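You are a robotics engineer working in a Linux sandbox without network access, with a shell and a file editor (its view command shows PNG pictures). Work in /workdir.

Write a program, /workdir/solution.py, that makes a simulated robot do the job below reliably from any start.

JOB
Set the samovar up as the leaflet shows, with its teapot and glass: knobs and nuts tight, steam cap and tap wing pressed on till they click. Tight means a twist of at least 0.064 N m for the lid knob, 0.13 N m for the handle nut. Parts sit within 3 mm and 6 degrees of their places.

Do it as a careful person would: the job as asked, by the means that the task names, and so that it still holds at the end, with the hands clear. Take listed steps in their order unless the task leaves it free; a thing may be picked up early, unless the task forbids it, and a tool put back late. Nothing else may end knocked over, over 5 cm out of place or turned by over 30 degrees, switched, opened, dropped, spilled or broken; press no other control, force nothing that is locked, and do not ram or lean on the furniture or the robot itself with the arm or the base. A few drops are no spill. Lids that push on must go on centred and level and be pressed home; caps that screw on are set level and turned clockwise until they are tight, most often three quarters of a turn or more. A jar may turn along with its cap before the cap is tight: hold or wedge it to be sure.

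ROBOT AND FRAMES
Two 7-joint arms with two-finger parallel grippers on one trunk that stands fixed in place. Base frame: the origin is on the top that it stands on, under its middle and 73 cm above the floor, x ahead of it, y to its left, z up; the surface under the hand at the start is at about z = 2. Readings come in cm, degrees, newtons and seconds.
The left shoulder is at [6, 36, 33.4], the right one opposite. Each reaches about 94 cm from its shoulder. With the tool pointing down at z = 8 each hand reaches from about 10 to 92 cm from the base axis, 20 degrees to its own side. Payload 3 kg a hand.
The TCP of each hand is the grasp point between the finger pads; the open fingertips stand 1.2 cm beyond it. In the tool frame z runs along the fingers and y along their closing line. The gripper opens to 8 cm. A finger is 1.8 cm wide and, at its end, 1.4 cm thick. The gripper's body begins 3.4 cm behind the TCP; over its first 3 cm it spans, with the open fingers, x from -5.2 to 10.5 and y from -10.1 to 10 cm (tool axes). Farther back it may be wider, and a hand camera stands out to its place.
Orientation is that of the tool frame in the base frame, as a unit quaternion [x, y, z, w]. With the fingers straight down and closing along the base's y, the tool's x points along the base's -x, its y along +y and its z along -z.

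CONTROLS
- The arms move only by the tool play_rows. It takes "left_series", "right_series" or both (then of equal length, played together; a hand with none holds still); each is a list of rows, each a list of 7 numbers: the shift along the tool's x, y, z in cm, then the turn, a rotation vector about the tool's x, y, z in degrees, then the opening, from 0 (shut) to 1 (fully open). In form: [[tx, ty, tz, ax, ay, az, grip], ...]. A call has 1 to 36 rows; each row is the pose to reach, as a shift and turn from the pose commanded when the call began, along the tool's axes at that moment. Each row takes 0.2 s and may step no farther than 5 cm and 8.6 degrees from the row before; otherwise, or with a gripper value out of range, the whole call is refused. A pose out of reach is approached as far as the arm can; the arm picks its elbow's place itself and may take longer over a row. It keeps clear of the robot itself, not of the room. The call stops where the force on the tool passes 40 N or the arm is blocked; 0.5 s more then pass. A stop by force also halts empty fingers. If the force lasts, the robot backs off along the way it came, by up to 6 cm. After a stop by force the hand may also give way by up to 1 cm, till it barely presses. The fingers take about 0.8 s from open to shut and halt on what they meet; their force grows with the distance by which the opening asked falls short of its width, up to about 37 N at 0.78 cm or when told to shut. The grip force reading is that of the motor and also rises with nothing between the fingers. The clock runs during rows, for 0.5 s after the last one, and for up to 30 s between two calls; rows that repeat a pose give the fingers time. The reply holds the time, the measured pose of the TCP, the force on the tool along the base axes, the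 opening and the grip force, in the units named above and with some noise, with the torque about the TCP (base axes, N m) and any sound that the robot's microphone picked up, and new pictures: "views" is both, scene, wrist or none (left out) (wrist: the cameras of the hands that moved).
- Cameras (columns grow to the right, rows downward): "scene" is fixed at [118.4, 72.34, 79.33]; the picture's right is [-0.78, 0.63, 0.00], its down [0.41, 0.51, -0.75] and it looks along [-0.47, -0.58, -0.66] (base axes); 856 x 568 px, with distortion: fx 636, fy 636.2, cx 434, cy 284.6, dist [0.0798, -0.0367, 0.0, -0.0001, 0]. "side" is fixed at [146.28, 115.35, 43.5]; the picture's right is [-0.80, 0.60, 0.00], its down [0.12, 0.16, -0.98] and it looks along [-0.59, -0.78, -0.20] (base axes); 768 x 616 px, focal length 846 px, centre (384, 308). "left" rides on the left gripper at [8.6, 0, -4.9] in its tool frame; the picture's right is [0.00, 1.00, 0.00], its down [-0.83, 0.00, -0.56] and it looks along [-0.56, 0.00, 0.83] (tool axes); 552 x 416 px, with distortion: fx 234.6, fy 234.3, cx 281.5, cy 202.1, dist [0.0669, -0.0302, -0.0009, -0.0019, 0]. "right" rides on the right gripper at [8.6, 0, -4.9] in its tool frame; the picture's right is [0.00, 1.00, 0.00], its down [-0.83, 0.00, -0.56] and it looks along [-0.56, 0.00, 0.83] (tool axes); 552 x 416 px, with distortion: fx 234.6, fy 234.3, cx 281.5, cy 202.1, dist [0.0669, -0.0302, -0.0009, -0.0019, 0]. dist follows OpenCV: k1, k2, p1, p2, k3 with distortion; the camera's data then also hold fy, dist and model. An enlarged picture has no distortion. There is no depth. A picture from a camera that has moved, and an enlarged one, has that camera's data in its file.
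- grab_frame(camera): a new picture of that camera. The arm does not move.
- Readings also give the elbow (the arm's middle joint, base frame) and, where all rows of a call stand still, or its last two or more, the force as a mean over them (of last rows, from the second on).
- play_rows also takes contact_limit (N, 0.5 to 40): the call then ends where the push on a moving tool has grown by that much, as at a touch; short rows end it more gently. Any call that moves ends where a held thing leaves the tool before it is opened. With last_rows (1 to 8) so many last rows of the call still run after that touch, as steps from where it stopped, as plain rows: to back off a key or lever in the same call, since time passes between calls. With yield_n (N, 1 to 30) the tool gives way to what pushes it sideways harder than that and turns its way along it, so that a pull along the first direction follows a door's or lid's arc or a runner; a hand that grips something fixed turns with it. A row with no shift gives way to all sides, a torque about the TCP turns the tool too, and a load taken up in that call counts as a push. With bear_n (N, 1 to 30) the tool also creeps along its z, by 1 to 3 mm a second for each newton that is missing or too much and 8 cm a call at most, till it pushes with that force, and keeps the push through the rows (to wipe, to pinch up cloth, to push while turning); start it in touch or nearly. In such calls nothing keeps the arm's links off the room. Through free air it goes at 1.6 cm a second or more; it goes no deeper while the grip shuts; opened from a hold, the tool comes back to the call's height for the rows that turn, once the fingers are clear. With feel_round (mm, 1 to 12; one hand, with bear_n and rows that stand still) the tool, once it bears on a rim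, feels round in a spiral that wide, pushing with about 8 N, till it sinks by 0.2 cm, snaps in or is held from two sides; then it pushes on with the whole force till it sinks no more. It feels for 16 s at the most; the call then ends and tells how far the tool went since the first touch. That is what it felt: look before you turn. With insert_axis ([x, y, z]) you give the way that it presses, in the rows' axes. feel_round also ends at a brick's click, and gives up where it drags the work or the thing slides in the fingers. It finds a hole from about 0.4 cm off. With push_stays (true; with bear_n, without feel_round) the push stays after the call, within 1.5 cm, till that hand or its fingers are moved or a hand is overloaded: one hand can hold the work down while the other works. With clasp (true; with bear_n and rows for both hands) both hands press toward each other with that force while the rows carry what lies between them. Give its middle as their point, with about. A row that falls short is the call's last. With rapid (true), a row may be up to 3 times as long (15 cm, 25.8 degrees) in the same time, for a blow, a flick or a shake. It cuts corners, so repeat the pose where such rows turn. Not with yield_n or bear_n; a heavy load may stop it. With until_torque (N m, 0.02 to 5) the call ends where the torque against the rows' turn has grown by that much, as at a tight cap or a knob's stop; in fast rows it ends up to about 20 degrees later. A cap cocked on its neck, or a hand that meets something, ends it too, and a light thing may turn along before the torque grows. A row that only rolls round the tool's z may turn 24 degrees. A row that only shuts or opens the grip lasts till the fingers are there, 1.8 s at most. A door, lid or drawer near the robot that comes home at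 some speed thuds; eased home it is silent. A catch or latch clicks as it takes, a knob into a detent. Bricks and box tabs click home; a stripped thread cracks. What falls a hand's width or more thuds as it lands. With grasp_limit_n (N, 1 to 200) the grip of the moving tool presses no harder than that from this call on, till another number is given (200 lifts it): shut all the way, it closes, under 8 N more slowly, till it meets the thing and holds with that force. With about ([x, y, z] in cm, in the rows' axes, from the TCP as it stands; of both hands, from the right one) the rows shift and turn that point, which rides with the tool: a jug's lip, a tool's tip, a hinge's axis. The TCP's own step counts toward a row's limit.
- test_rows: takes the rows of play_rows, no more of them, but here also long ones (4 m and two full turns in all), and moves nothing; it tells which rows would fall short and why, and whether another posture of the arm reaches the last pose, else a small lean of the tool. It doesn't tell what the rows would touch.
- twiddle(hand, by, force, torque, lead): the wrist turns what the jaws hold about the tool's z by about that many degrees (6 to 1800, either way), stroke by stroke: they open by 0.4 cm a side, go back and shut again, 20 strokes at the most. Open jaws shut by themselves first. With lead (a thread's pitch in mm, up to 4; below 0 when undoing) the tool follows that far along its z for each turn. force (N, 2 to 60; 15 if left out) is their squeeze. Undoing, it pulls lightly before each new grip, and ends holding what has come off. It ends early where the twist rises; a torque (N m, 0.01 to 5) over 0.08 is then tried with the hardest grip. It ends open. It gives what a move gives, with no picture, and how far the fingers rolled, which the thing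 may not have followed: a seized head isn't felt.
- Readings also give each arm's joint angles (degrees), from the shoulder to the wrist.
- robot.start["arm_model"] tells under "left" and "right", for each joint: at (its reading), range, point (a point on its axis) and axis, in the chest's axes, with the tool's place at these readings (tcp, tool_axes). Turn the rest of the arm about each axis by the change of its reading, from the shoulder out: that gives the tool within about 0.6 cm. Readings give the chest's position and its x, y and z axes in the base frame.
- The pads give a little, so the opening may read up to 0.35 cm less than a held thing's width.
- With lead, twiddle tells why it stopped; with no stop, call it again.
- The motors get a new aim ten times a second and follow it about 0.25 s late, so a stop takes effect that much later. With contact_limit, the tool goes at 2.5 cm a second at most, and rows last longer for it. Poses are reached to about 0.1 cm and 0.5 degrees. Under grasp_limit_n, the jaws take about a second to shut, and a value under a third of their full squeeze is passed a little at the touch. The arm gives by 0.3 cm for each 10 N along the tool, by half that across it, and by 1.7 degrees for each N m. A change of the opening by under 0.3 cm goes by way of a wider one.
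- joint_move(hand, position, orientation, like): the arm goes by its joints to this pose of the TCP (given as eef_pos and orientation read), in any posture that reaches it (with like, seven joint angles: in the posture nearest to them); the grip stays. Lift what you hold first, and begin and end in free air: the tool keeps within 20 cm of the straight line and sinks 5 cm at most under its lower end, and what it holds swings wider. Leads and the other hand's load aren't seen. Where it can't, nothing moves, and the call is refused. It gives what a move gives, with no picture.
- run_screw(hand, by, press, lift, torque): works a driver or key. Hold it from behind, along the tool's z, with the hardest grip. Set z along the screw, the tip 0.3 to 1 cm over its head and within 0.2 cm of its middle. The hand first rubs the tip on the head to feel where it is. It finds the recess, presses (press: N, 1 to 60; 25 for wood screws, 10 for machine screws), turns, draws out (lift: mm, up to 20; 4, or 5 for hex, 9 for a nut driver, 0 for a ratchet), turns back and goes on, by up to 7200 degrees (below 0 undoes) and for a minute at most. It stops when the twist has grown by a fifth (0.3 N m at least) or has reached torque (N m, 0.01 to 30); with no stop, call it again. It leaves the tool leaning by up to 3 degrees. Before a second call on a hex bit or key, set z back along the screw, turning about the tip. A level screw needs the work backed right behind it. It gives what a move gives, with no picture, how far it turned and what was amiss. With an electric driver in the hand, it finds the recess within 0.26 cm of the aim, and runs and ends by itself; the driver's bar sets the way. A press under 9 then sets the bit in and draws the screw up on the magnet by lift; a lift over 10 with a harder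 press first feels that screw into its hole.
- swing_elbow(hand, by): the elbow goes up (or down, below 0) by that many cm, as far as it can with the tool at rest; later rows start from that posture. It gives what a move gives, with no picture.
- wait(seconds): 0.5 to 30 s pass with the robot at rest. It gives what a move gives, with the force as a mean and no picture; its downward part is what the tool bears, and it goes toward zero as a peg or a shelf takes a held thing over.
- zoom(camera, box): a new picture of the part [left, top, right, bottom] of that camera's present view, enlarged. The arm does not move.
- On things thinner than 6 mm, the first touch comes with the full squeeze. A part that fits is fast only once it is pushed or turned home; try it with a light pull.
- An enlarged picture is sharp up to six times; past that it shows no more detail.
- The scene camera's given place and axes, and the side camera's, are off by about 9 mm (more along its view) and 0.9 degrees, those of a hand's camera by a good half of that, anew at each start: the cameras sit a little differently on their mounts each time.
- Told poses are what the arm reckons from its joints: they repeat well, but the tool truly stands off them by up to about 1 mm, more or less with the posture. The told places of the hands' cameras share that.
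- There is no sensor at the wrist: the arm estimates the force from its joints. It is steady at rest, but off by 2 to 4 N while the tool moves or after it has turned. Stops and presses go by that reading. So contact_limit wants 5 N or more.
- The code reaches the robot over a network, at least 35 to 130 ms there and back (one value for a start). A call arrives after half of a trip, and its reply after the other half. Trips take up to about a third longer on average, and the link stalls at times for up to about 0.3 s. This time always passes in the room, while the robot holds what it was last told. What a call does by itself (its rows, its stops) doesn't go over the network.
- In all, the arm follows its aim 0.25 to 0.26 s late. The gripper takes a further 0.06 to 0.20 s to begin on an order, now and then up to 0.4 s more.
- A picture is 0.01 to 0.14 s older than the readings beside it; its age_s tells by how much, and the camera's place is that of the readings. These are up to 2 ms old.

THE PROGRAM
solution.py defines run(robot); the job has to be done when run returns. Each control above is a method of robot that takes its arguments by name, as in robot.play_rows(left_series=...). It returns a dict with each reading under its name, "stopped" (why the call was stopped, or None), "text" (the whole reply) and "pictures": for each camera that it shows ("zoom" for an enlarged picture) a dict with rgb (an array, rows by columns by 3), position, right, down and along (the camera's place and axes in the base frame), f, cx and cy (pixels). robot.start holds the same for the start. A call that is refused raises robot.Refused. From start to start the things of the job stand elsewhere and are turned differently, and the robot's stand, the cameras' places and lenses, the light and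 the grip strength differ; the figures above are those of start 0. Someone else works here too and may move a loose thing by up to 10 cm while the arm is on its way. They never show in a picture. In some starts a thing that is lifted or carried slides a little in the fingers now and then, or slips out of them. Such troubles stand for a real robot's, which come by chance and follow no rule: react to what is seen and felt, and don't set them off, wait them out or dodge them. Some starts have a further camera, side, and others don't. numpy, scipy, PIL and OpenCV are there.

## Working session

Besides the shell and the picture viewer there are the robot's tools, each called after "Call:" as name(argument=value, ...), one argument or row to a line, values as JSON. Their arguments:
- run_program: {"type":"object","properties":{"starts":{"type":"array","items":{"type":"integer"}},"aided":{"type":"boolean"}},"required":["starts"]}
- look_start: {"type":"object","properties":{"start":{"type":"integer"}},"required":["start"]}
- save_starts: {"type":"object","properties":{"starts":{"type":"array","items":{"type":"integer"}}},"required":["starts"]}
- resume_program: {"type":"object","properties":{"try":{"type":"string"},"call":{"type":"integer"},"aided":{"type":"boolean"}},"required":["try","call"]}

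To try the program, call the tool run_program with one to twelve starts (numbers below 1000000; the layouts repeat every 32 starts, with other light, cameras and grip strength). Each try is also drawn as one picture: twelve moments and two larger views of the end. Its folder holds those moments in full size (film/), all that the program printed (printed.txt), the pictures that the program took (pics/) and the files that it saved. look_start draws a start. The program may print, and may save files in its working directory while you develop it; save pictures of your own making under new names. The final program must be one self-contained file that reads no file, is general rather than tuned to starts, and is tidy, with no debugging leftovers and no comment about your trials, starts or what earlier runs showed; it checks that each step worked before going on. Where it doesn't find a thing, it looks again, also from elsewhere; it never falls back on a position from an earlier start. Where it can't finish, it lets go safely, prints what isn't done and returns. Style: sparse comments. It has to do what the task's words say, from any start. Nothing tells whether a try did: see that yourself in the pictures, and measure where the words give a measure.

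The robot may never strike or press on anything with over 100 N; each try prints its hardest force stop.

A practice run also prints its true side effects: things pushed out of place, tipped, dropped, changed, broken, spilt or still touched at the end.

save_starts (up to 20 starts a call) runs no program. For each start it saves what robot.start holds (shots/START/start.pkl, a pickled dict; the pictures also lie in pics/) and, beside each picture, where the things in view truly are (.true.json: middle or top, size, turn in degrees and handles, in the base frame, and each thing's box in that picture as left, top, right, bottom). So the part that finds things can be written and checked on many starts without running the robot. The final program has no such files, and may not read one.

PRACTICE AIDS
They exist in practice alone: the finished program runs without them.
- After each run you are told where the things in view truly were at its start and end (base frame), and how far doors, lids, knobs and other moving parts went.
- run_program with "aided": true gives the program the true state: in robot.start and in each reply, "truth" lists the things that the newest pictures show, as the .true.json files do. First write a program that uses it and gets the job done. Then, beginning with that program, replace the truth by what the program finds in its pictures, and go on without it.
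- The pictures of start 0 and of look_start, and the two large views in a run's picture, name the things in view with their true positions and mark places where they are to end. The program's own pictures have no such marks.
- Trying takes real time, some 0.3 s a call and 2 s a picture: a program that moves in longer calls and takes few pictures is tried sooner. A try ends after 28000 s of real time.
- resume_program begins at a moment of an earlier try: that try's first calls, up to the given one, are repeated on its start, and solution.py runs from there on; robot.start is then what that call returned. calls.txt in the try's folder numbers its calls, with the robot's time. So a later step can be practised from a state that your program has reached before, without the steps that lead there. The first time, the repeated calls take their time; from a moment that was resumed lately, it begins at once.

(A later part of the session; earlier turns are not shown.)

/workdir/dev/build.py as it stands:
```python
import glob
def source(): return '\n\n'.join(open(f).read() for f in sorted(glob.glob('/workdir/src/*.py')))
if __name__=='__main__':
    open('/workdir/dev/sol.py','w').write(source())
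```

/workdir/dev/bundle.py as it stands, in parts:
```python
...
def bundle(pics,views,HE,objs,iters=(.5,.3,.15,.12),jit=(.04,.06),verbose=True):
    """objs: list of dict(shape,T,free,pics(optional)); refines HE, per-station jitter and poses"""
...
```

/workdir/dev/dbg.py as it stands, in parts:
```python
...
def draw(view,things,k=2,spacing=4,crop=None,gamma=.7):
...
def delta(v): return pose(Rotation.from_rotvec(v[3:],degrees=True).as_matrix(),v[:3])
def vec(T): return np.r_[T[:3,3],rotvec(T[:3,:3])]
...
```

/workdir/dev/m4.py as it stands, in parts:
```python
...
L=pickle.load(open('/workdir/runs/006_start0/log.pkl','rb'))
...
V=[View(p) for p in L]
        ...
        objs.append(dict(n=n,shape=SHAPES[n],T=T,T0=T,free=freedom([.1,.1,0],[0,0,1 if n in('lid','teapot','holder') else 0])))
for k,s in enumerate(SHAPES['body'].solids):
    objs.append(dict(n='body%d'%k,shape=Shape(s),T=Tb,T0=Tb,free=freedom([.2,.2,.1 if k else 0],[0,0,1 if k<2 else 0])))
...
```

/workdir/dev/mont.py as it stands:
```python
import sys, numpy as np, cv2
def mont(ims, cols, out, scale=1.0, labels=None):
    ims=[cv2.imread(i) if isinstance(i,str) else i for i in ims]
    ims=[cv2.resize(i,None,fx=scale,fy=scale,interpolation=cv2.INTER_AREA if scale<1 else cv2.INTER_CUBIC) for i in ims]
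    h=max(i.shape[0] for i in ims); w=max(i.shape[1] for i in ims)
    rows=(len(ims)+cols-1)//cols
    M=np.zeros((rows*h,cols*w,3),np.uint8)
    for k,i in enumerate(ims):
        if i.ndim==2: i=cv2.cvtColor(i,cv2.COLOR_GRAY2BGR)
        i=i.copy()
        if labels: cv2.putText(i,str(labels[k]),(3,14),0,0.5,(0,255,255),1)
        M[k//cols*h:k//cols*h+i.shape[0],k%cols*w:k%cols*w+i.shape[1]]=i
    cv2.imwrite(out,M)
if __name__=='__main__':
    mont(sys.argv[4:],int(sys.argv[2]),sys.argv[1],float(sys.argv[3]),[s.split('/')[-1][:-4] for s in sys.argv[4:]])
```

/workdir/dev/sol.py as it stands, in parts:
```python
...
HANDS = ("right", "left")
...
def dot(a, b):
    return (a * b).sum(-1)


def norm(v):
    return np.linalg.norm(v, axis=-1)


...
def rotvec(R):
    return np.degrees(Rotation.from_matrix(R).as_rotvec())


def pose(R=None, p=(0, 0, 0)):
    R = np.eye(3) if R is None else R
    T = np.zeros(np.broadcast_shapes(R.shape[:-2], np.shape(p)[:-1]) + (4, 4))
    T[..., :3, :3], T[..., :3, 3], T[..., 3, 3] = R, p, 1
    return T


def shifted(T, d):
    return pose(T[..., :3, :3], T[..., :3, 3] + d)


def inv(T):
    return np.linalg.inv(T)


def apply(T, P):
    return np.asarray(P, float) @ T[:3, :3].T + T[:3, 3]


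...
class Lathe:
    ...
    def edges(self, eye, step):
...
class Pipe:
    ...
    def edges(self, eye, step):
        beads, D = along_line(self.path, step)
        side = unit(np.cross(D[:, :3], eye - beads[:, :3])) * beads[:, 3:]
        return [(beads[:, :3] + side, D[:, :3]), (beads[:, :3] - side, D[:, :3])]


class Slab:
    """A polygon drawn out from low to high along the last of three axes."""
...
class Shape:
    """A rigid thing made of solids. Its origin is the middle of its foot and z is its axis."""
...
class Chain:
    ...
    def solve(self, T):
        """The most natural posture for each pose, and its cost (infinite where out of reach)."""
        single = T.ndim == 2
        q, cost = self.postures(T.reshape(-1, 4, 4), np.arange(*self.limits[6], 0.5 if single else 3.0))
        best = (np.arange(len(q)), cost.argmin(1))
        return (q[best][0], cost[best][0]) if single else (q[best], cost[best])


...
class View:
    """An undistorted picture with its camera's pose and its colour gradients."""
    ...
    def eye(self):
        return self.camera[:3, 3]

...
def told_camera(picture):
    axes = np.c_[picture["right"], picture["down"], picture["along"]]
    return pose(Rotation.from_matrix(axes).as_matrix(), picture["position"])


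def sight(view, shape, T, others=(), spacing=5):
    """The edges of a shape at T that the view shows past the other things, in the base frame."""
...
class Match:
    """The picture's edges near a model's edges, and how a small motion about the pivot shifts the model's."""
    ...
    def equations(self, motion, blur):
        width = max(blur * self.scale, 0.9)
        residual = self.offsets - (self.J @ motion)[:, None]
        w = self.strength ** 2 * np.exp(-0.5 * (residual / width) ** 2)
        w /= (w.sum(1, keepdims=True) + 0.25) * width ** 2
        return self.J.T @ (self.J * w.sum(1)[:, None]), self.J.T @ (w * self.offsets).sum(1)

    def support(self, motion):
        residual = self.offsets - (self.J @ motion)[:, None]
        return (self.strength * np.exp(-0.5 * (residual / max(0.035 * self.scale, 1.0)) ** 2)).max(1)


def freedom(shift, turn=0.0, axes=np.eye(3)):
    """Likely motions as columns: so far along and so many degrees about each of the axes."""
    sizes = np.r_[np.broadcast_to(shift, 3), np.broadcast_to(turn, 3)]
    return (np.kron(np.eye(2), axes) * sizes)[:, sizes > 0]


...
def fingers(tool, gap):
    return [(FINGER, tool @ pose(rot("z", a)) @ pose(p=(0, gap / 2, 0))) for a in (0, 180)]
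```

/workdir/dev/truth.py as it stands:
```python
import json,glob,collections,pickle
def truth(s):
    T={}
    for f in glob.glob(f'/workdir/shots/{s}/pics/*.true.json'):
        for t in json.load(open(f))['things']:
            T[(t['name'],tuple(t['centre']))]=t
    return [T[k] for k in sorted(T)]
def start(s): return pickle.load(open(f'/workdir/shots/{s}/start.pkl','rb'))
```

```bash
cd /workdir/dev; cat > m6.py <<'E'
exec(open('m4.py').read().split('for k,s in')[0])
import copy
objs.append(dict(n='body',shape=SHAPES['body'],T=shifted(Tb,[.08,-.04,0]),T0=Tb,free=freedom([.2,.2,0],[0,0,1])))
N=pose(np.array([[0,-.8259,-.5638],[1,0,0],[0,-.5638,.8259]]),[8.6,0,-4.87])
I=[i for i in I if L[i]['cam']=='right']
for a,b in ((0,0),(1,1),(.5,.5),(1,0),(0,1)):
    HE=pickle.load(open('b0.pkl','rb'))[0]; P=[]
    for i in I:
        p=dict(L[i]); C=told_camera(p)@inv(N); d=vec(inv(C)@p['T'+p['cam']]); C=C@delta(d*np.repeat([a,b],3))@N
        p.update(position=C[:3,3],right=C[:3,0],down=C[:3,1],along=C[:3,2]); P.append(p)
    Jt,sid=bundle(P,[V[i] for i in I],HE,objs,jit=(.07,.12),iters=(.3,.15,.12),verbose=False)
    print(a,b,HE['right'],Jt.std(0))
for i in range(8,64,3):
    p=L[i]; C=told_camera(p)@inv(N); T=p['T'+p['cam']]; print(p['cam'],T[:3,3],T[:3,3]-C[:3,3],rotvec(T[:3,:3]@C[:3,:3].T))
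E
python3 m6.py
```

```text
0 0 [ 0.162 -0.184 -0.491 -0.463  0.183  0.285] [0.023 0.032 0.02  0.064 0.05  0.06 ]
1 1 [ 0.187 -0.178 -0.46  -0.379  0.2    0.291] [0.02  0.026 0.018 0.057 0.06  0.064]
0.5 0.5 [ 0.187 -0.178 -0.474 -0.413  0.159  0.322] [0.019 0.027 0.013 0.053 0.057 0.058]
1 0 [ 0.192 -0.195 -0.451 -0.469  0.152  0.336] [0.025 0.031 0.016 0.064 0.057 0.069]
0 1 [ 0.171 -0.165 -0.496 -0.372  0.194  0.287] [0.019 0.025 0.015 0.059 0.055 0.057]
right [ 57.67 -18.77  21.51] [-0.087  0.022  0.023] [-0.207  0.131 -0.167]
right [ 52.3  -25.25  21.44] [-0.046 -0.047  0.02 ] [-0.115 -0.048 -0.065]
right [ 58.78 -31.69  21.45] [-0.047 -0.03   0.016] [ 0.046  0.19  -0.079]
right [ 65.3  -25.19  21.51] [-0.057  0.016  0.07 ] [-0.096  0.197 -0.027]
right [58.32  7.51 30.83] [-0.056  0.015  0.039] [-0.04   0.192 -0.102]
right [58.32  7.51 30.83] [-0.056  0.024  0.029] [-0.059  0.192 -0.105]
right [53.39  2.69 31.06] [-0.061  0.02   0.028] [-0.043  0.109 -0.136]
right [48.58  7.5  31.04] [-0.073 -0.003  0.048] [-0.109  0.026 -0.113]
right [50.26 11.19 30.96] [-0.052 -0.002  0.034] [-0.206  0.074 -0.097]
right [50.26 11.19 30.96] [-0.056  0.004  0.035] [-0.215  0.079 -0.128]
right [59.1   7.53 29.9 ] [-0.057  0.001  0.032] [-0.083 -0.066  0.017]
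right [55.13  7.45 30.43] [-0.056 -0.07   0.091] [-0.006 -0.026 -0.123]
left [67.04 42.95 27.52] [ 0.019  0.029 -0.003] [-0.055  0.03  -0.077]
left [60.43 34.55 19.24] [ 0.028  0.023 -0.005] [ 0.025  0.078 -0.01 ]
left [86.56 40.59 19.54] [-0.021  0.025 -0.008] [-0.073  0.066 -0.088]
left [86.62 39.41 19.56] [-0.011  0.025  0.015] [-0.071 -0.113 -0.08 ]
left [82.74 17.19 16.38] [ 0.022  0.018 -0.021] [-0.227  0.016 -0.045]
left [59.93 25.77 23.3 ] [-0.021 -0.004  0.023] [-0.243  0.032 -0.023]
left [55.09 30.01 33.12] [0.011 0.046 0.034] [-0.102  0.215 -0.097]
```

```bash
cd /workdir/dev; cat > tune.py <<'E'
from dbg import *
def tune(make,x,groups,iters=(.25,.15,.1,.08,.08),sig=.1):
    """groups: dict(T, free, obs=[(view, [places], others)])"""
    x=np.array(x,float); x0=x.copy()
    for reach in iters:
        S=make(x); Ss=[make(x+.01*e) for e in np.eye(len(x))]; off=len(x)+np.r_[0,np.cumsum([g['free'].shape[1] for g in groups])]; ms=[]
        for n,g in enumerate(groups):
            for v,places,others in g['obs']:
                for pl in places:
                    T=g['T']@pl; P,D=sight(v,S,T,[(S,g['T']@q) for q in places if q is not pl]+list(others),4)
                    if len(P)<10: continue
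                    m=Match(v,P,D,g['T'][:3,3],reach); Pl=apply(inv(T),P); Dl=D@T[:3,:3]; eye=apply(inv(T),v.eye); J=np.zeros((len(P),off[-1]))
                    for k,s in enumerate(Ss):
                        Q,E=map(np.vstack,zip(*[e for q in s.solids for e in q.edges(eye,.03)]))
                        i=cKDTree(np.c_[Q,E]).query(np.c_[Pl,Dl])[1]; d=Q[i]-Pl; d-=dot(d,Dl)[:,None]*Dl; d[norm(d)>.03]=0
                        J[:,k]=dot(m.J[:,:3],d@T[:3,:3].T)/.01
                    J[:,off[n]:off[n+1]]=m.J@g['free']; m.J=J; ms.append(m)
        y=np.zeros(off[-1]); pr=np.r_[np.ones(len(x))/sig**2,np.ones(off[-1]-len(x))]; y0=np.r_[x-x0,y[len(x):]]
        for w in np.geomspace(reach/2.5,.015,14):
            A,b=map(sum,zip(*[m.equations(y,w) for m in ms])); y=np.linalg.solve(A/10+np.diag(pr),b/10-pr*y0)
        x+=y[:len(x)]
        for n,g in enumerate(groups):
            mo=g['free']@y[off[n]:off[n+1]]; g['T']=pose(delta(mo)[:3,:3]@g['T'][:3,:3],g['T'][:3,3]+mo[:3])
        print(reach,np.concatenate([m.support(y) for m in ms]).mean().round(3),x.round(3).tolist())
    return x
E
cat > m7.py <<'E'
from tune import *
L=pickle.load(open('/workdir/runs/006_start0/log.pkl','rb'))
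N=pose(np.array([[0,-.8259,-.5638],[1,0,0],[0,-.5638,.8259]]),[8.6,0,-4.87])
def make(x):
    a,b,c,d,e,f,g,h,i,j,k,l,m,n,o=x
    tip=[(-.58,a),(.9,a),(b,a-.09),(b,.09-a),(.9,-a),(-.58,-a)]
    return Shape(Slab(tip,o,c,'zxy'),Slab(tip,c,d,'zxy'),
      Slab([(e,f),(g,f),(h,i),(h,-4.4),(j,-4.4),(j,n)],-k,k,'yzx'),
      Slab([(l+.12,m),(j,m),(j,-4.4),(l,-4.4),(l,m-.12)],-k,k,'yzx'))
x=[.88,1.13,.97,1.47,.85,-.6,1.6,2.64,-2.25,1.85,1.05,1.27,-2.3,-2.2,0.]
HE={'right':[ 0.187,-0.178,-0.46,-0.379,0.2,0.291],'left':[.51,.16,-.36,-.18,0,.22]}
G=[]
for h in HANDS:
    G.append(dict(T=inv(N@delta(np.array(HE[h]))),free=freedom(.3,.5),obs=[(View(p,np.eye(4)),[f[1] for f in fingers(np.eye(4),p['gap'+h])],[]) for p in L if p['cam']==h and p['tag'].startswith('fing')]))
x=tune(make,x,G)
for h,g in zip(HANDS,G): print(h,vec(inv(N)@inv(g['T'])),HE[h],vec(N@delta(np.array(HE[h]))@g['T']))
S=make(x)
mont([draw(g['obs'][i][0],[(S,g['T']@p) for p in g['obs'][i][1]],1.6)[190:] for g in G for i in (0,5)],2,'../v/a.png')
E
time python3 m7.py
```

```text
0.25 0.474 [0.911, 0.96, 0.931, 1.423, 0.79, -0.676, 1.522, 2.58, -2.289, 1.786, 0.988, 1.19, -2.318, -2.284, 0.014]
0.15 0.473 [0.906, 1.129, 0.878, 1.415, 0.782, -0.668, 1.516, 2.575, -2.276, 1.783, 0.988, 1.187, -2.302, -2.272, 0.009]
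0.1 0.445 [0.93, 0.931, 0.821, 1.351, 0.763, -0.655, 1.482, 2.541, -2.256, 1.753, 0.956, 1.167, -2.28, -2.266, -0.012]
0.08 0.484 [0.885, 1.06, 0.821, 1.403, 0.776, -0.644, 1.503, 2.56, -2.252, 1.773, 0.961, 1.18, -2.278, -2.262, -0.006]
0.08 0.481 [0.864, 1.011, 0.823, 1.423, 0.779, -0.641, 1.512, 2.563, -2.252, 1.774, 0.959, 1.182, -2.28, -2.259, -0.004]
right [ 0.179 -0.149 -0.396 -0.292  0.178  0.304] [0.187, -0.178, -0.46, -0.379, 0.2, 0.291] [ 0.052  0.012 -0.05  -0.011 -0.087 -0.023]
left [ 0.427  0.251 -0.317  0.155  0.064  0.212] [0.51, 0.16, -0.36, -0.18, 0, 0.22] [ 0.069  0.073 -0.035  0.049 -0.335  0.043]
real	0m3.367s
user	0m3.274s
sys	0m0.208s
```

View /workdir/v/a.png

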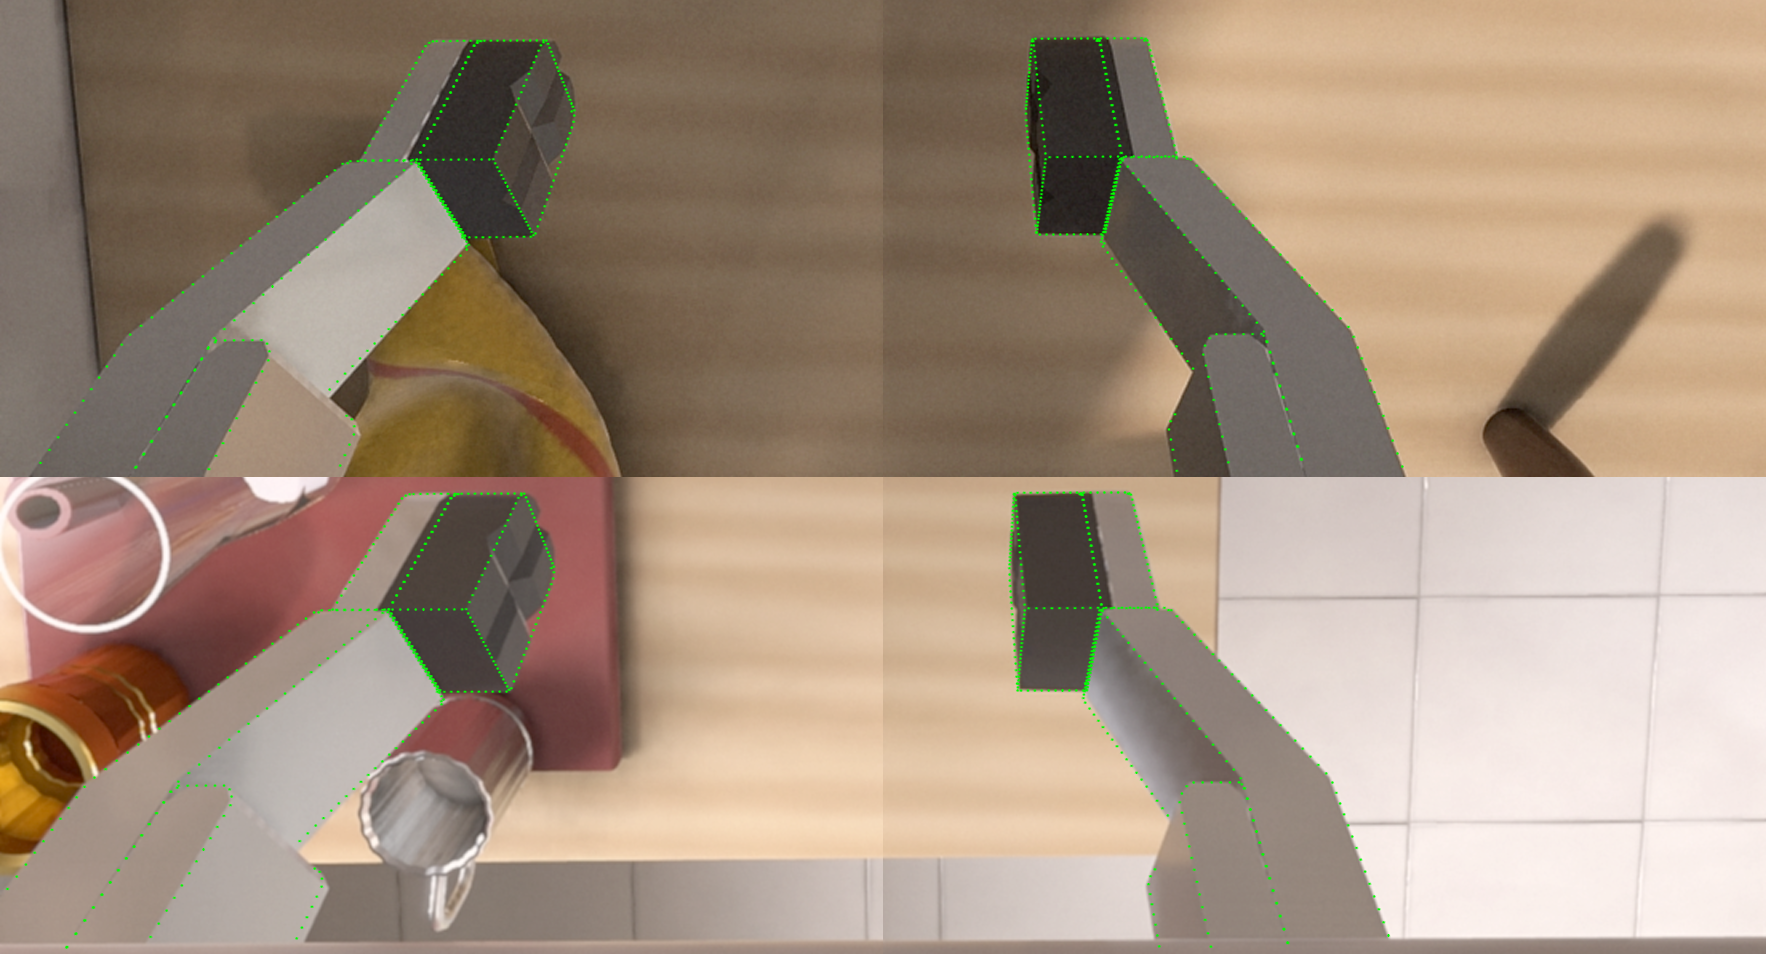

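```bash
cd /workdir && ls && ls dev src runs && wc -l src/*
```

```text
dev
pics
runs
shots
solution.py
src
start0
v
dev:
__pycache__
b0.pkl
base0.py
build.py
bundle.py
dbg.py
he0.pkl
m1.py
m2.py
m3.py
m4.py
m5.py
m6.py
m7.py
mont.py
prof.py
sol.py
truth.py
tune.py

runs:
003_start6
004_start0
006_start0

src:
a_head.py
b_shapes.py
c_parts.py
d_kin.py
e_vision.py
   92 src/a_head.py
  157 src/b_shapes.py
   58 src/c_parts.py
   72 src/d_kin.py
  139 src/e_vision.py
  518 total
```

```bash
cd /workdir && cat src/a_head.py src/b_shapes.py src/c_parts.py
```

```text
"""Assembles the samovar, its teapot and its glass in the order of the leaflet. Units: cm, degrees, newtons."""
import itertools

import cv2
import numpy as np
from scipy.spatial import cKDTree
from scipy.spatial.transform import Rotation

HANDS = ("right", "left")
UP = np.array([0.0, 0.0, 1.0])
DOWN = np.diag([-1.0, 1.0, -1.0])


# ---------------------------------------------------------------- geometry

def unit(v):
    v = np.asarray(v, float)
    return v / np.maximum(np.linalg.norm(v, axis=-1, keepdims=True), 1e-9)


def dot(a, b):
    return (a * b).sum(-1)


def norm(v):
    return np.linalg.norm(v, axis=-1)


def wrap(degrees):
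    return (degrees + 180) % 360 - 180


def rot(axis, degrees):
    axis = np.eye(3)["xyz".index(axis)] if isinstance(axis, str) else unit(axis)
    return Rotation.from_rotvec(np.multiply.outer(np.radians(degrees), axis)).as_matrix()


def rotvec(R):
    return np.degrees(Rotation.from_matrix(R).as_rotvec())


def pose(R=None, p=(0, 0, 0)):
    R = np.eye(3) if R is None else R
    T = np.zeros(np.broadcast_shapes(R.shape[:-2], np.shape(p)[:-1]) + (4, 4))
    T[..., :3, :3], T[..., :3, 3], T[..., 3, 3] = R, p, 1
    return T


def shifted(T, d):
    return pose(T[..., :3, :3], T[..., :3, 3] + d)


def inv(T):
    return np.linalg.inv(T)


def apply(T, P):
    return np.asarray(P, float) @ T[:3, :3].T + T[:3, 3]


def angle(a, b):
    return np.degrees(np.arccos(np.clip(dot(unit(a), unit(b)), -1, 1)))


def heading(v):
    return np.degrees(np.arctan2(v[1], v[0]))


def level(degrees):
    a = np.radians(degrees)
    return np.stack([np.cos(a), np.sin(a), np.zeros_like(a)], -1)


def align(a, b):
    """The least rotation that takes direction a to direction b."""
    axis = np.cross(a, b)
    return rot(axis if norm(axis) > 1e-9 else np.cross(a, [0.6, 0.8, 0.01]), angle(a, b))


def along_line(points, step):
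    """Evenly spread points on a polyline, with its direction at each."""
    points = np.asarray(points, float)
    legs = np.diff(points, axis=0)
    ends = np.cumsum(norm(legs))
    count = max(1, round(ends[-1] / step))
    s = (np.arange(count) + 0.5) * ends[-1] / count
    i = np.searchsorted(ends, s)
    return points[i + 1] - unit(legs)[i] * (ends[i] - s)[:, None], unit(legs)[i]


def grid(*axes):
    return np.stack(np.meshgrid(*axes, indexing="ij"), -1).reshape(-1, len(axes)).astype(float)
# ---------------------------------------------------------------- solids

class Outline:
    """A filled polygon, shrunk a little so that points on its border count as outside."""

    def __init__(self, polygon):
        self.origin = polygon.min(0) - 0.1
        self.cell = 0.02
        size = np.ceil((polygon.max(0) + 0.1 - self.origin) / self.cell).astype(int)
        mask = np.zeros(size[::-1], np.uint8)
        cv2.fillPoly(mask, [np.round((polygon - self.origin) / self.cell).astype(np.int32)], 1)
        self.mask = cv2.erode(mask, np.ones((3, 3), np.uint8)) > 0

    def holds(self, a, b):
        i = np.clip((b - self.origin[1]) / self.cell + 0.5, 0, self.mask.shape[0] - 1).astype(int)
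        j = np.clip((a - self.origin[0]) / self.cell + 0.5, 0, self.mask.shape[1] - 1).astype(int)
        return self.mask[i, j]


class Lathe:
    """A counter-clockwise (radius, height) profile turned about an upright axis."""

    def __init__(self, profile, at=(0, 0, 0)):
        self.profile, self.at = np.array(profile, float), np.array(at, float)
        self.legs = np.roll(self.profile, -1, 0) - self.profile
        self.normals = unit(self.legs[:, ::-1] * [1, -1])
        self.sharp = angle(self.normals, np.roll(self.normals, 1, 0)) > 30
        self.outline = Outline(self.profile - np.outer(self.profile[:, 0] == 0, [0.1, 0]))

    def holds(self, P):
        P = P - self.at
        return self.outline.holds(np.hypot(P[:, 0], P[:, 1]), P[:, 2])

    def circles(self, profile, step):
        counts = np.maximum(2 * np.pi * profile[:, 0] / step, 1).round().astype(int)
        i = np.repeat(np.arange(len(profile)), counts)
        radial = level(np.concatenate([(np.arange(n) + 0.5) * 360 / n for n in counts]))
        return i, radial, radial * profile[i, :1] + UP * profile[i, 1:] + self.at

    def surface(self, step):
        rings = np.vstack([along_line([*self.profile, self.profile[0]], step)[0], self.profile[self.sharp]])
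        return self.circles(rings, step)[2]

    def edges(self, eye, step):
        i, radial, P = self.circles(self.profile, step)
        towards = np.c_[dot(eye - P, radial), (eye - P)[:, 2]]
        front, behind = dot(towards, self.normals[i]) > 0, dot(towards, self.normals[i - 1]) > 0
        keep = ((front != behind) | (front & self.sharp[i])) & (self.profile[i, 0] > 0)
        found = [(P[keep], np.cross(UP, radial[keep]))]
        e = eye - self.at
        for (r, z), (dr, dz), (nr, nz) in zip(self.profile, self.legs, self.normals):
            over, under = nr * r - nz * (e[2] - z), nr * norm(e[:2])
            if abs(over) < abs(under) and 2 * r + dr > 0:
                for side in (1, -1):
                    d = level(heading(e) + side * np.degrees(np.arccos(over / under)))
                    found.append(along_line(self.at + [d * r + UP * z, d * (r + dr) + UP * (z + dz)], step))
        return found


class Pipe:
    """A round bar along a path of (x, z, radius) in the plane y = 0."""

    def __init__(self, path):
        path = np.array(path, float)
        self.path = np.c_[path[:, 0], np.zeros(len(path)), path[:, 1:]]
        self.beads = along_line(self.path, 0.15)[0]
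        self.tree = cKDTree(self.beads[:, :3])

    def holds(self, P):
        d, i = self.tree.query(P)
        return d < self.beads[i, 3] - 0.03

    def surface(self, step):
        beads, D = along_line(self.path, step)
        across = unit(np.cross(D[:, :3], [0, 1, 0]))
        return np.vstack([beads[:, :3] + beads[:, 3:] * (c * across + [0, s, 0]) for c, s, _ in level(np.arange(0, 360, 45.0))])

    def edges(self, eye, step):
        beads, D = along_line(self.path, step)
        side = unit(np.cross(D[:, :3], eye - beads[:, :3])) * beads[:, 3:]
        return [(beads[:, :3] + side, D[:, :3]), (beads[:, :3] - side, D[:, :3])]


class Slab:
    """A polygon drawn out from low to high along the last of three axes."""

    def __init__(self, polygon, low, high, axes="xyz"):
        self.polygon, self.low, self.high = np.array(polygon, float), low, high
        self.axes = np.eye(3)[["xyz".index(a) for a in axes]]
        self.outline = Outline(self.polygon)
        legs = np.roll(self.polygon, -1, 0) - self.polygon
        self.corners = self.polygon[angle(legs, np.roll(legs, 1, 0)) > 50]

    def holds(self, P):
        P = P @ self.axes.T
        return self.outline.holds(P[:, 0], P[:, 1]) & (P[:, 2] > self.low + 0.02) & (P[:, 2] < self.high - 0.02)

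    def loop(self, height, step):
        return along_line(np.array([(*p, height) for p in [*self.polygon, self.polygon[0]]]) @ self.axes, step)

    def surface(self, step):
        (a0, b0), (a1, b1) = self.polygon.min(0), self.polygon.max(0)
        faces = grid(np.arange(a0, a1, step), np.arange(b0, b1, step), [self.low, self.high])
        heights = np.linspace(self.low, self.high, 2 + int((self.high - self.low) / step))
        return np.vstack([faces[self.outline.holds(faces[:, 0], faces[:, 1])] @ self.axes, *[self.loop(h, step)[0] for h in heights]])

    def edges(self, eye, step):
        posts = [along_line(np.array([(*p, self.low), (*p, self.high)]) @ self.axes, step) for p in self.corners]
        return [self.loop(self.low, step), self.loop(self.high, step), *posts]


class Shape:
    """A rigid thing made of solids. Its origin is the middle of its foot and z is its axis."""

    def __init__(self, *solids, clear=False, step=0.35):
        self.solids, self.clear = solids, clear
        clouds = [s.surface(step) for s in solids]
        self.boxes = [(c.min(0) - 0.15, c.max(0) + 0.15) for c in clouds]
        self.cloud = np.vstack(clouds)
        self.low, self.high = self.cloud.min(0), self.cloud.max(0)
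        self.height = self.high[2]
        self.middle = UP * self.height / 2
        self.radius = norm(self.cloud - self.middle).max()

    def holds(self, P):
        inside = np.zeros(len(P), bool)
        for solid, (low, high) in zip(self.solids, self.boxes):
            near = np.flatnonzero(((P > low) & (P < high)).all(1))
            inside[near] |= solid.holds(P[near])
        return inside

    def hides(self, P, eye):
        """Which of the points this shape hides from the eye."""
        rays = unit(eye - P) + 1e-9
        t0, t1 = (self.low - 0.1 - P) / rays, (self.high + 0.1 - P) / rays
        near = np.maximum(np.minimum(t0, t1).max(1), 0)
        far = np.minimum(np.maximum(t0, t1).min(1), norm(eye - P))
        counts = np.maximum((far - near) / 0.13, 0).astype(int)
        i = np.repeat(np.arange(len(P)), counts)
        t = near[i] + 0.13 * (np.arange(len(i)) - (np.cumsum(counts) - counts)[i] + 0.5)
        return np.bincount(i, self.holds(P[i] + rays[i] * t[:, None]), len(P)) > 0

    def edges(self, eye, step):
        """Points on the outline and creases that the eye sees, and the direction of the edge at each."""
        P, D = map(np.vstack, zip(*[e for s in self.solids for e in s.edges(eye, step)]))
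        seen = np.ones(len(P), bool) if self.clear else ~self.hides(P, eye)
        return P[seen], D[seen]


def turned(*profile, at=(0, 0, 0)):
    return Lathe([(0, profile[0][1]), *profile, (0, profile[-1][1])], at)


def oblong(x0, x1, y0, y1, corner=0.0):
    centres = [(x1 - corner, y1 - corner), (x0 + corner, y1 - corner), (x0 + corner, y0 + corner), (x1 - corner, y0 + corner)]
    arc = np.linspace(0, 90, 7 if corner else 1)
    return [c + corner * level(90 * k + a)[:2] for k, c in enumerate(centres) for a in arc]
# ---------------------------------------------------------------- the samovar's parts

# The body's x runs along the tap, the lid's towards its vent, the teapot's and the holder's towards the handle.
ROD, TAP, RING, STUD = 10.2, 10.0, (14.0, 5.82), 4.3

SHAPES = {
    "body": Shape(
        Slab(oblong(-8, 18, -9.5, 9.5, 3), 0, 0.6),
        Slab(oblong(-4.5, 4.5, -4.5, 4.5), 0.6, 1.8),
        turned((3.9, 1.8), (3.9, 2), (2.55, 3.1), (2.35, 4.3), (3, 5.3), (4.8, 6.4), (6.1, 8), (6.8, 10), (7, 12), (6.9, 14),
               (6.5, 15.2), (5.9, 16.1), (5.9, 16.5), (5.5, 16.5), (5.5, 16.1), (6.4, 14), (6.6, 12), (6.3, 10), (5.6, 8.2),
               (4.4, 7), (3.4, 6.6)),
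        Lathe([(1.97, 6.6), (2.57, 6.6), (2.57, 8.8), (2.37, 8.8), (1.97, 8.4)]),
        Lathe([(2.22, 0.6), (2.72, 0.6), (2.72, 1.27), (2.42, 1.27), (2.22, 1.07)], (*RING, 0)),
        turned((0.8, 6.7), (1.15, 7), (1.15, 9.8), (0.82, 9.8), (0.65, 9.62), (0.65, 7.4), at=(TAP, 0, 0)),
        Pipe([(6.2, 8.5, 0.65), (9, 8.5, 0.65)]),
        Pipe([(11, 8.5, 0.55), (11.9, 8.5, 0.55), (12.6, 8.3, 0.55), (13.05, 7.8, 0.55), (13.2, 7.1, 0.55), (13.2, 6, 0.55)]),
        Slab(oblong(-0.7, 0.7, 6.9, 11.1), 11.25, 11.75),
        Slab(oblong(-0.7, 0.7, -11.1, -6.9), 11.25, 11.75),
        *[turned((0.28, 11.75), (0.28, 16.7), (0.2, 16.8), at=(0, y, 0)) for y in (ROD, -ROD)],
        step=0.6),
    "tube": Shape(Lathe([(1.65, 0), (1.9, 0), (1.9, 15), (1.65, 15)]), step=0.5),
    "lid": Shape(
        Lathe([(2.3, 0), (4.95, 0), (5.25, 0.3), (5.25, 0.8), (6, 0.8), (6, 1.2), (2.4, 1.2), (2.4, 2.8), (2, 2.8), (2, 0.3)]),
        turned((0.38, 1.2), (0.38, 1.8), (0.28, 1.9), at=(STUD, 0, 0)),
        *[turned((0.22, 1.2), (0.22, 1.95), (0.15, 2.03), at=(0, y, 0)) for y in (STUD, -STUD)],
        step=0.5),
    "cap": Shape(turned((0.4, 0.7), (0.4, 0), (0.85, 0), (0.85, 1.2), (0.55, 1.5))),
    "knob": Shape(turned((0.3, 0.8), (0.3, 0), (0.7, 0), (0.7, 0.85), (0.95, 1.1), (0.95, 2.1), (0.65, 2.4))),
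    "grip": Shape(Lathe([(0.48, 0), (0.9, 0), (1.17, 1.6), (1.17, 2.4), (0.9, 4), (0.48, 4)])),
    "nut": Shape(turned((0.35, 1.1), (0.35, 0), (0.93, 0), (0.93, 1.4), (0.55, 1.8))),
    "spindle": Shape(turned((0.42, 0), (0.6, 0.18), (0.6, 2.1), (0.95, 2.1), (0.95, 3.3), (0.35, 3.3), (0.35, 4), (0.25, 4.1))),
    "wing": Shape(
        turned((0.4, 0.8), (0.4, 0), (0.95, 0), (0.95, 1.2)),
        Slab([(0.65, 1.2), (1.55, 2.55), (1, 3.55), (0, 4.05), (-1, 3.55), (-1.55, 2.55), (-0.65, 1.2)], -0.25, 0.25, "yzx")),
    "crown": Shape(Lathe([(2, 0), (2.43, 0), (2.43, 1.65), (2.85, 2.9), (2.9, 3.8), (2.55, 3.8), (2.35, 3.6), (2.35, 2.9),
                          (2.05, 1.6), (1.5, 1.6), (1.5, 1.25), (2, 1.25)])),
    "teapot": Shape(
        turned((2.25, 0), (2.25, 0.6), (3.2, 0.9), (4, 2.6), (3.9, 3.7), (2.6, 6.1), (2.6, 7), (2.2, 7), (2.2, 6.1), (3.5, 3.6),
               (3.5, 2.6), (2.9, 1.3), (2.4, 1)),
        Pipe([(3.1, 5.2, 0.4), (5, 5.5, 0.4), (5.9, 5.05, 0.4), (6.2, 4.1, 0.4), (6.05, 2.9, 0.4), (5.4, 2.35, 0.4), (3.6, 2, 0.4)]),
        Pipe([(-3.7, 2.8, 0.8), (-5, 3.45, 0.65), (-5.5, 4.3, 0.55), (-6.15, 6, 0.42)]),
        step=0.5),
    "strainer": Shape(turned((1.85, 0), (2.07, 0.2), (2.07, 4.05), (2.6, 4.05), (2.6, 4.4), (1.97, 4.4), (1.82, 4.25), (1.82, 0.3))),
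    "potlid": Shape(turned((1.5, 0), (1.7, 0.2), (1.7, 0.6), (2.5, 0.6), (2.5, 0.9), (1.7, 1.35), (0.55, 1.7), (0.7, 1.9),
                           (0.7, 2.8), (0.4, 3.1))),
    "holder": Shape(
        turned((2.12, 0), (2.12, 3.3), (1.85, 3.15), (1.85, 0.35)),
        Pipe([(2.1, 2.75, 0.22), (3.3, 3.25, 0.22), (3.85, 3, 0.22), (4.03, 2.2, 0.22), (3.9, 1.4, 0.22), (3.4, 1, 0.22), (2.1, 0.85, 0.22)])),
    "glass": Shape(turned((1.75, 0), (1.78, 2), (1.58, 3.6), (1.62, 4.4), (2.2, 7.2)), clear=True),
}

# One finger in the tool's axes, with the face of its pad at y = 0.
FINGER = Shape(
    Slab(oblong(0, 0.95, -0.75, 0.85), -0.88, 0.88, "yzx"),
    Slab(oblong(0.95, 1.42, -0.75, 0.85), -0.88, 0.88, "yzx"),
    Slab([(0.8, -0.75), (1.52, -0.75), (2.55, -2.4), (2.55, -4.4), (1.78, -4.4), (1.78, -2.35)], -1.0, 1.0, "yzx"),
    Slab([(1.3, -2.42), (1.78, -2.42), (1.78, -4.4), (1.18, -4.4), (1.18, -2.54)], -1.0, 1.0, "yzx"))
```

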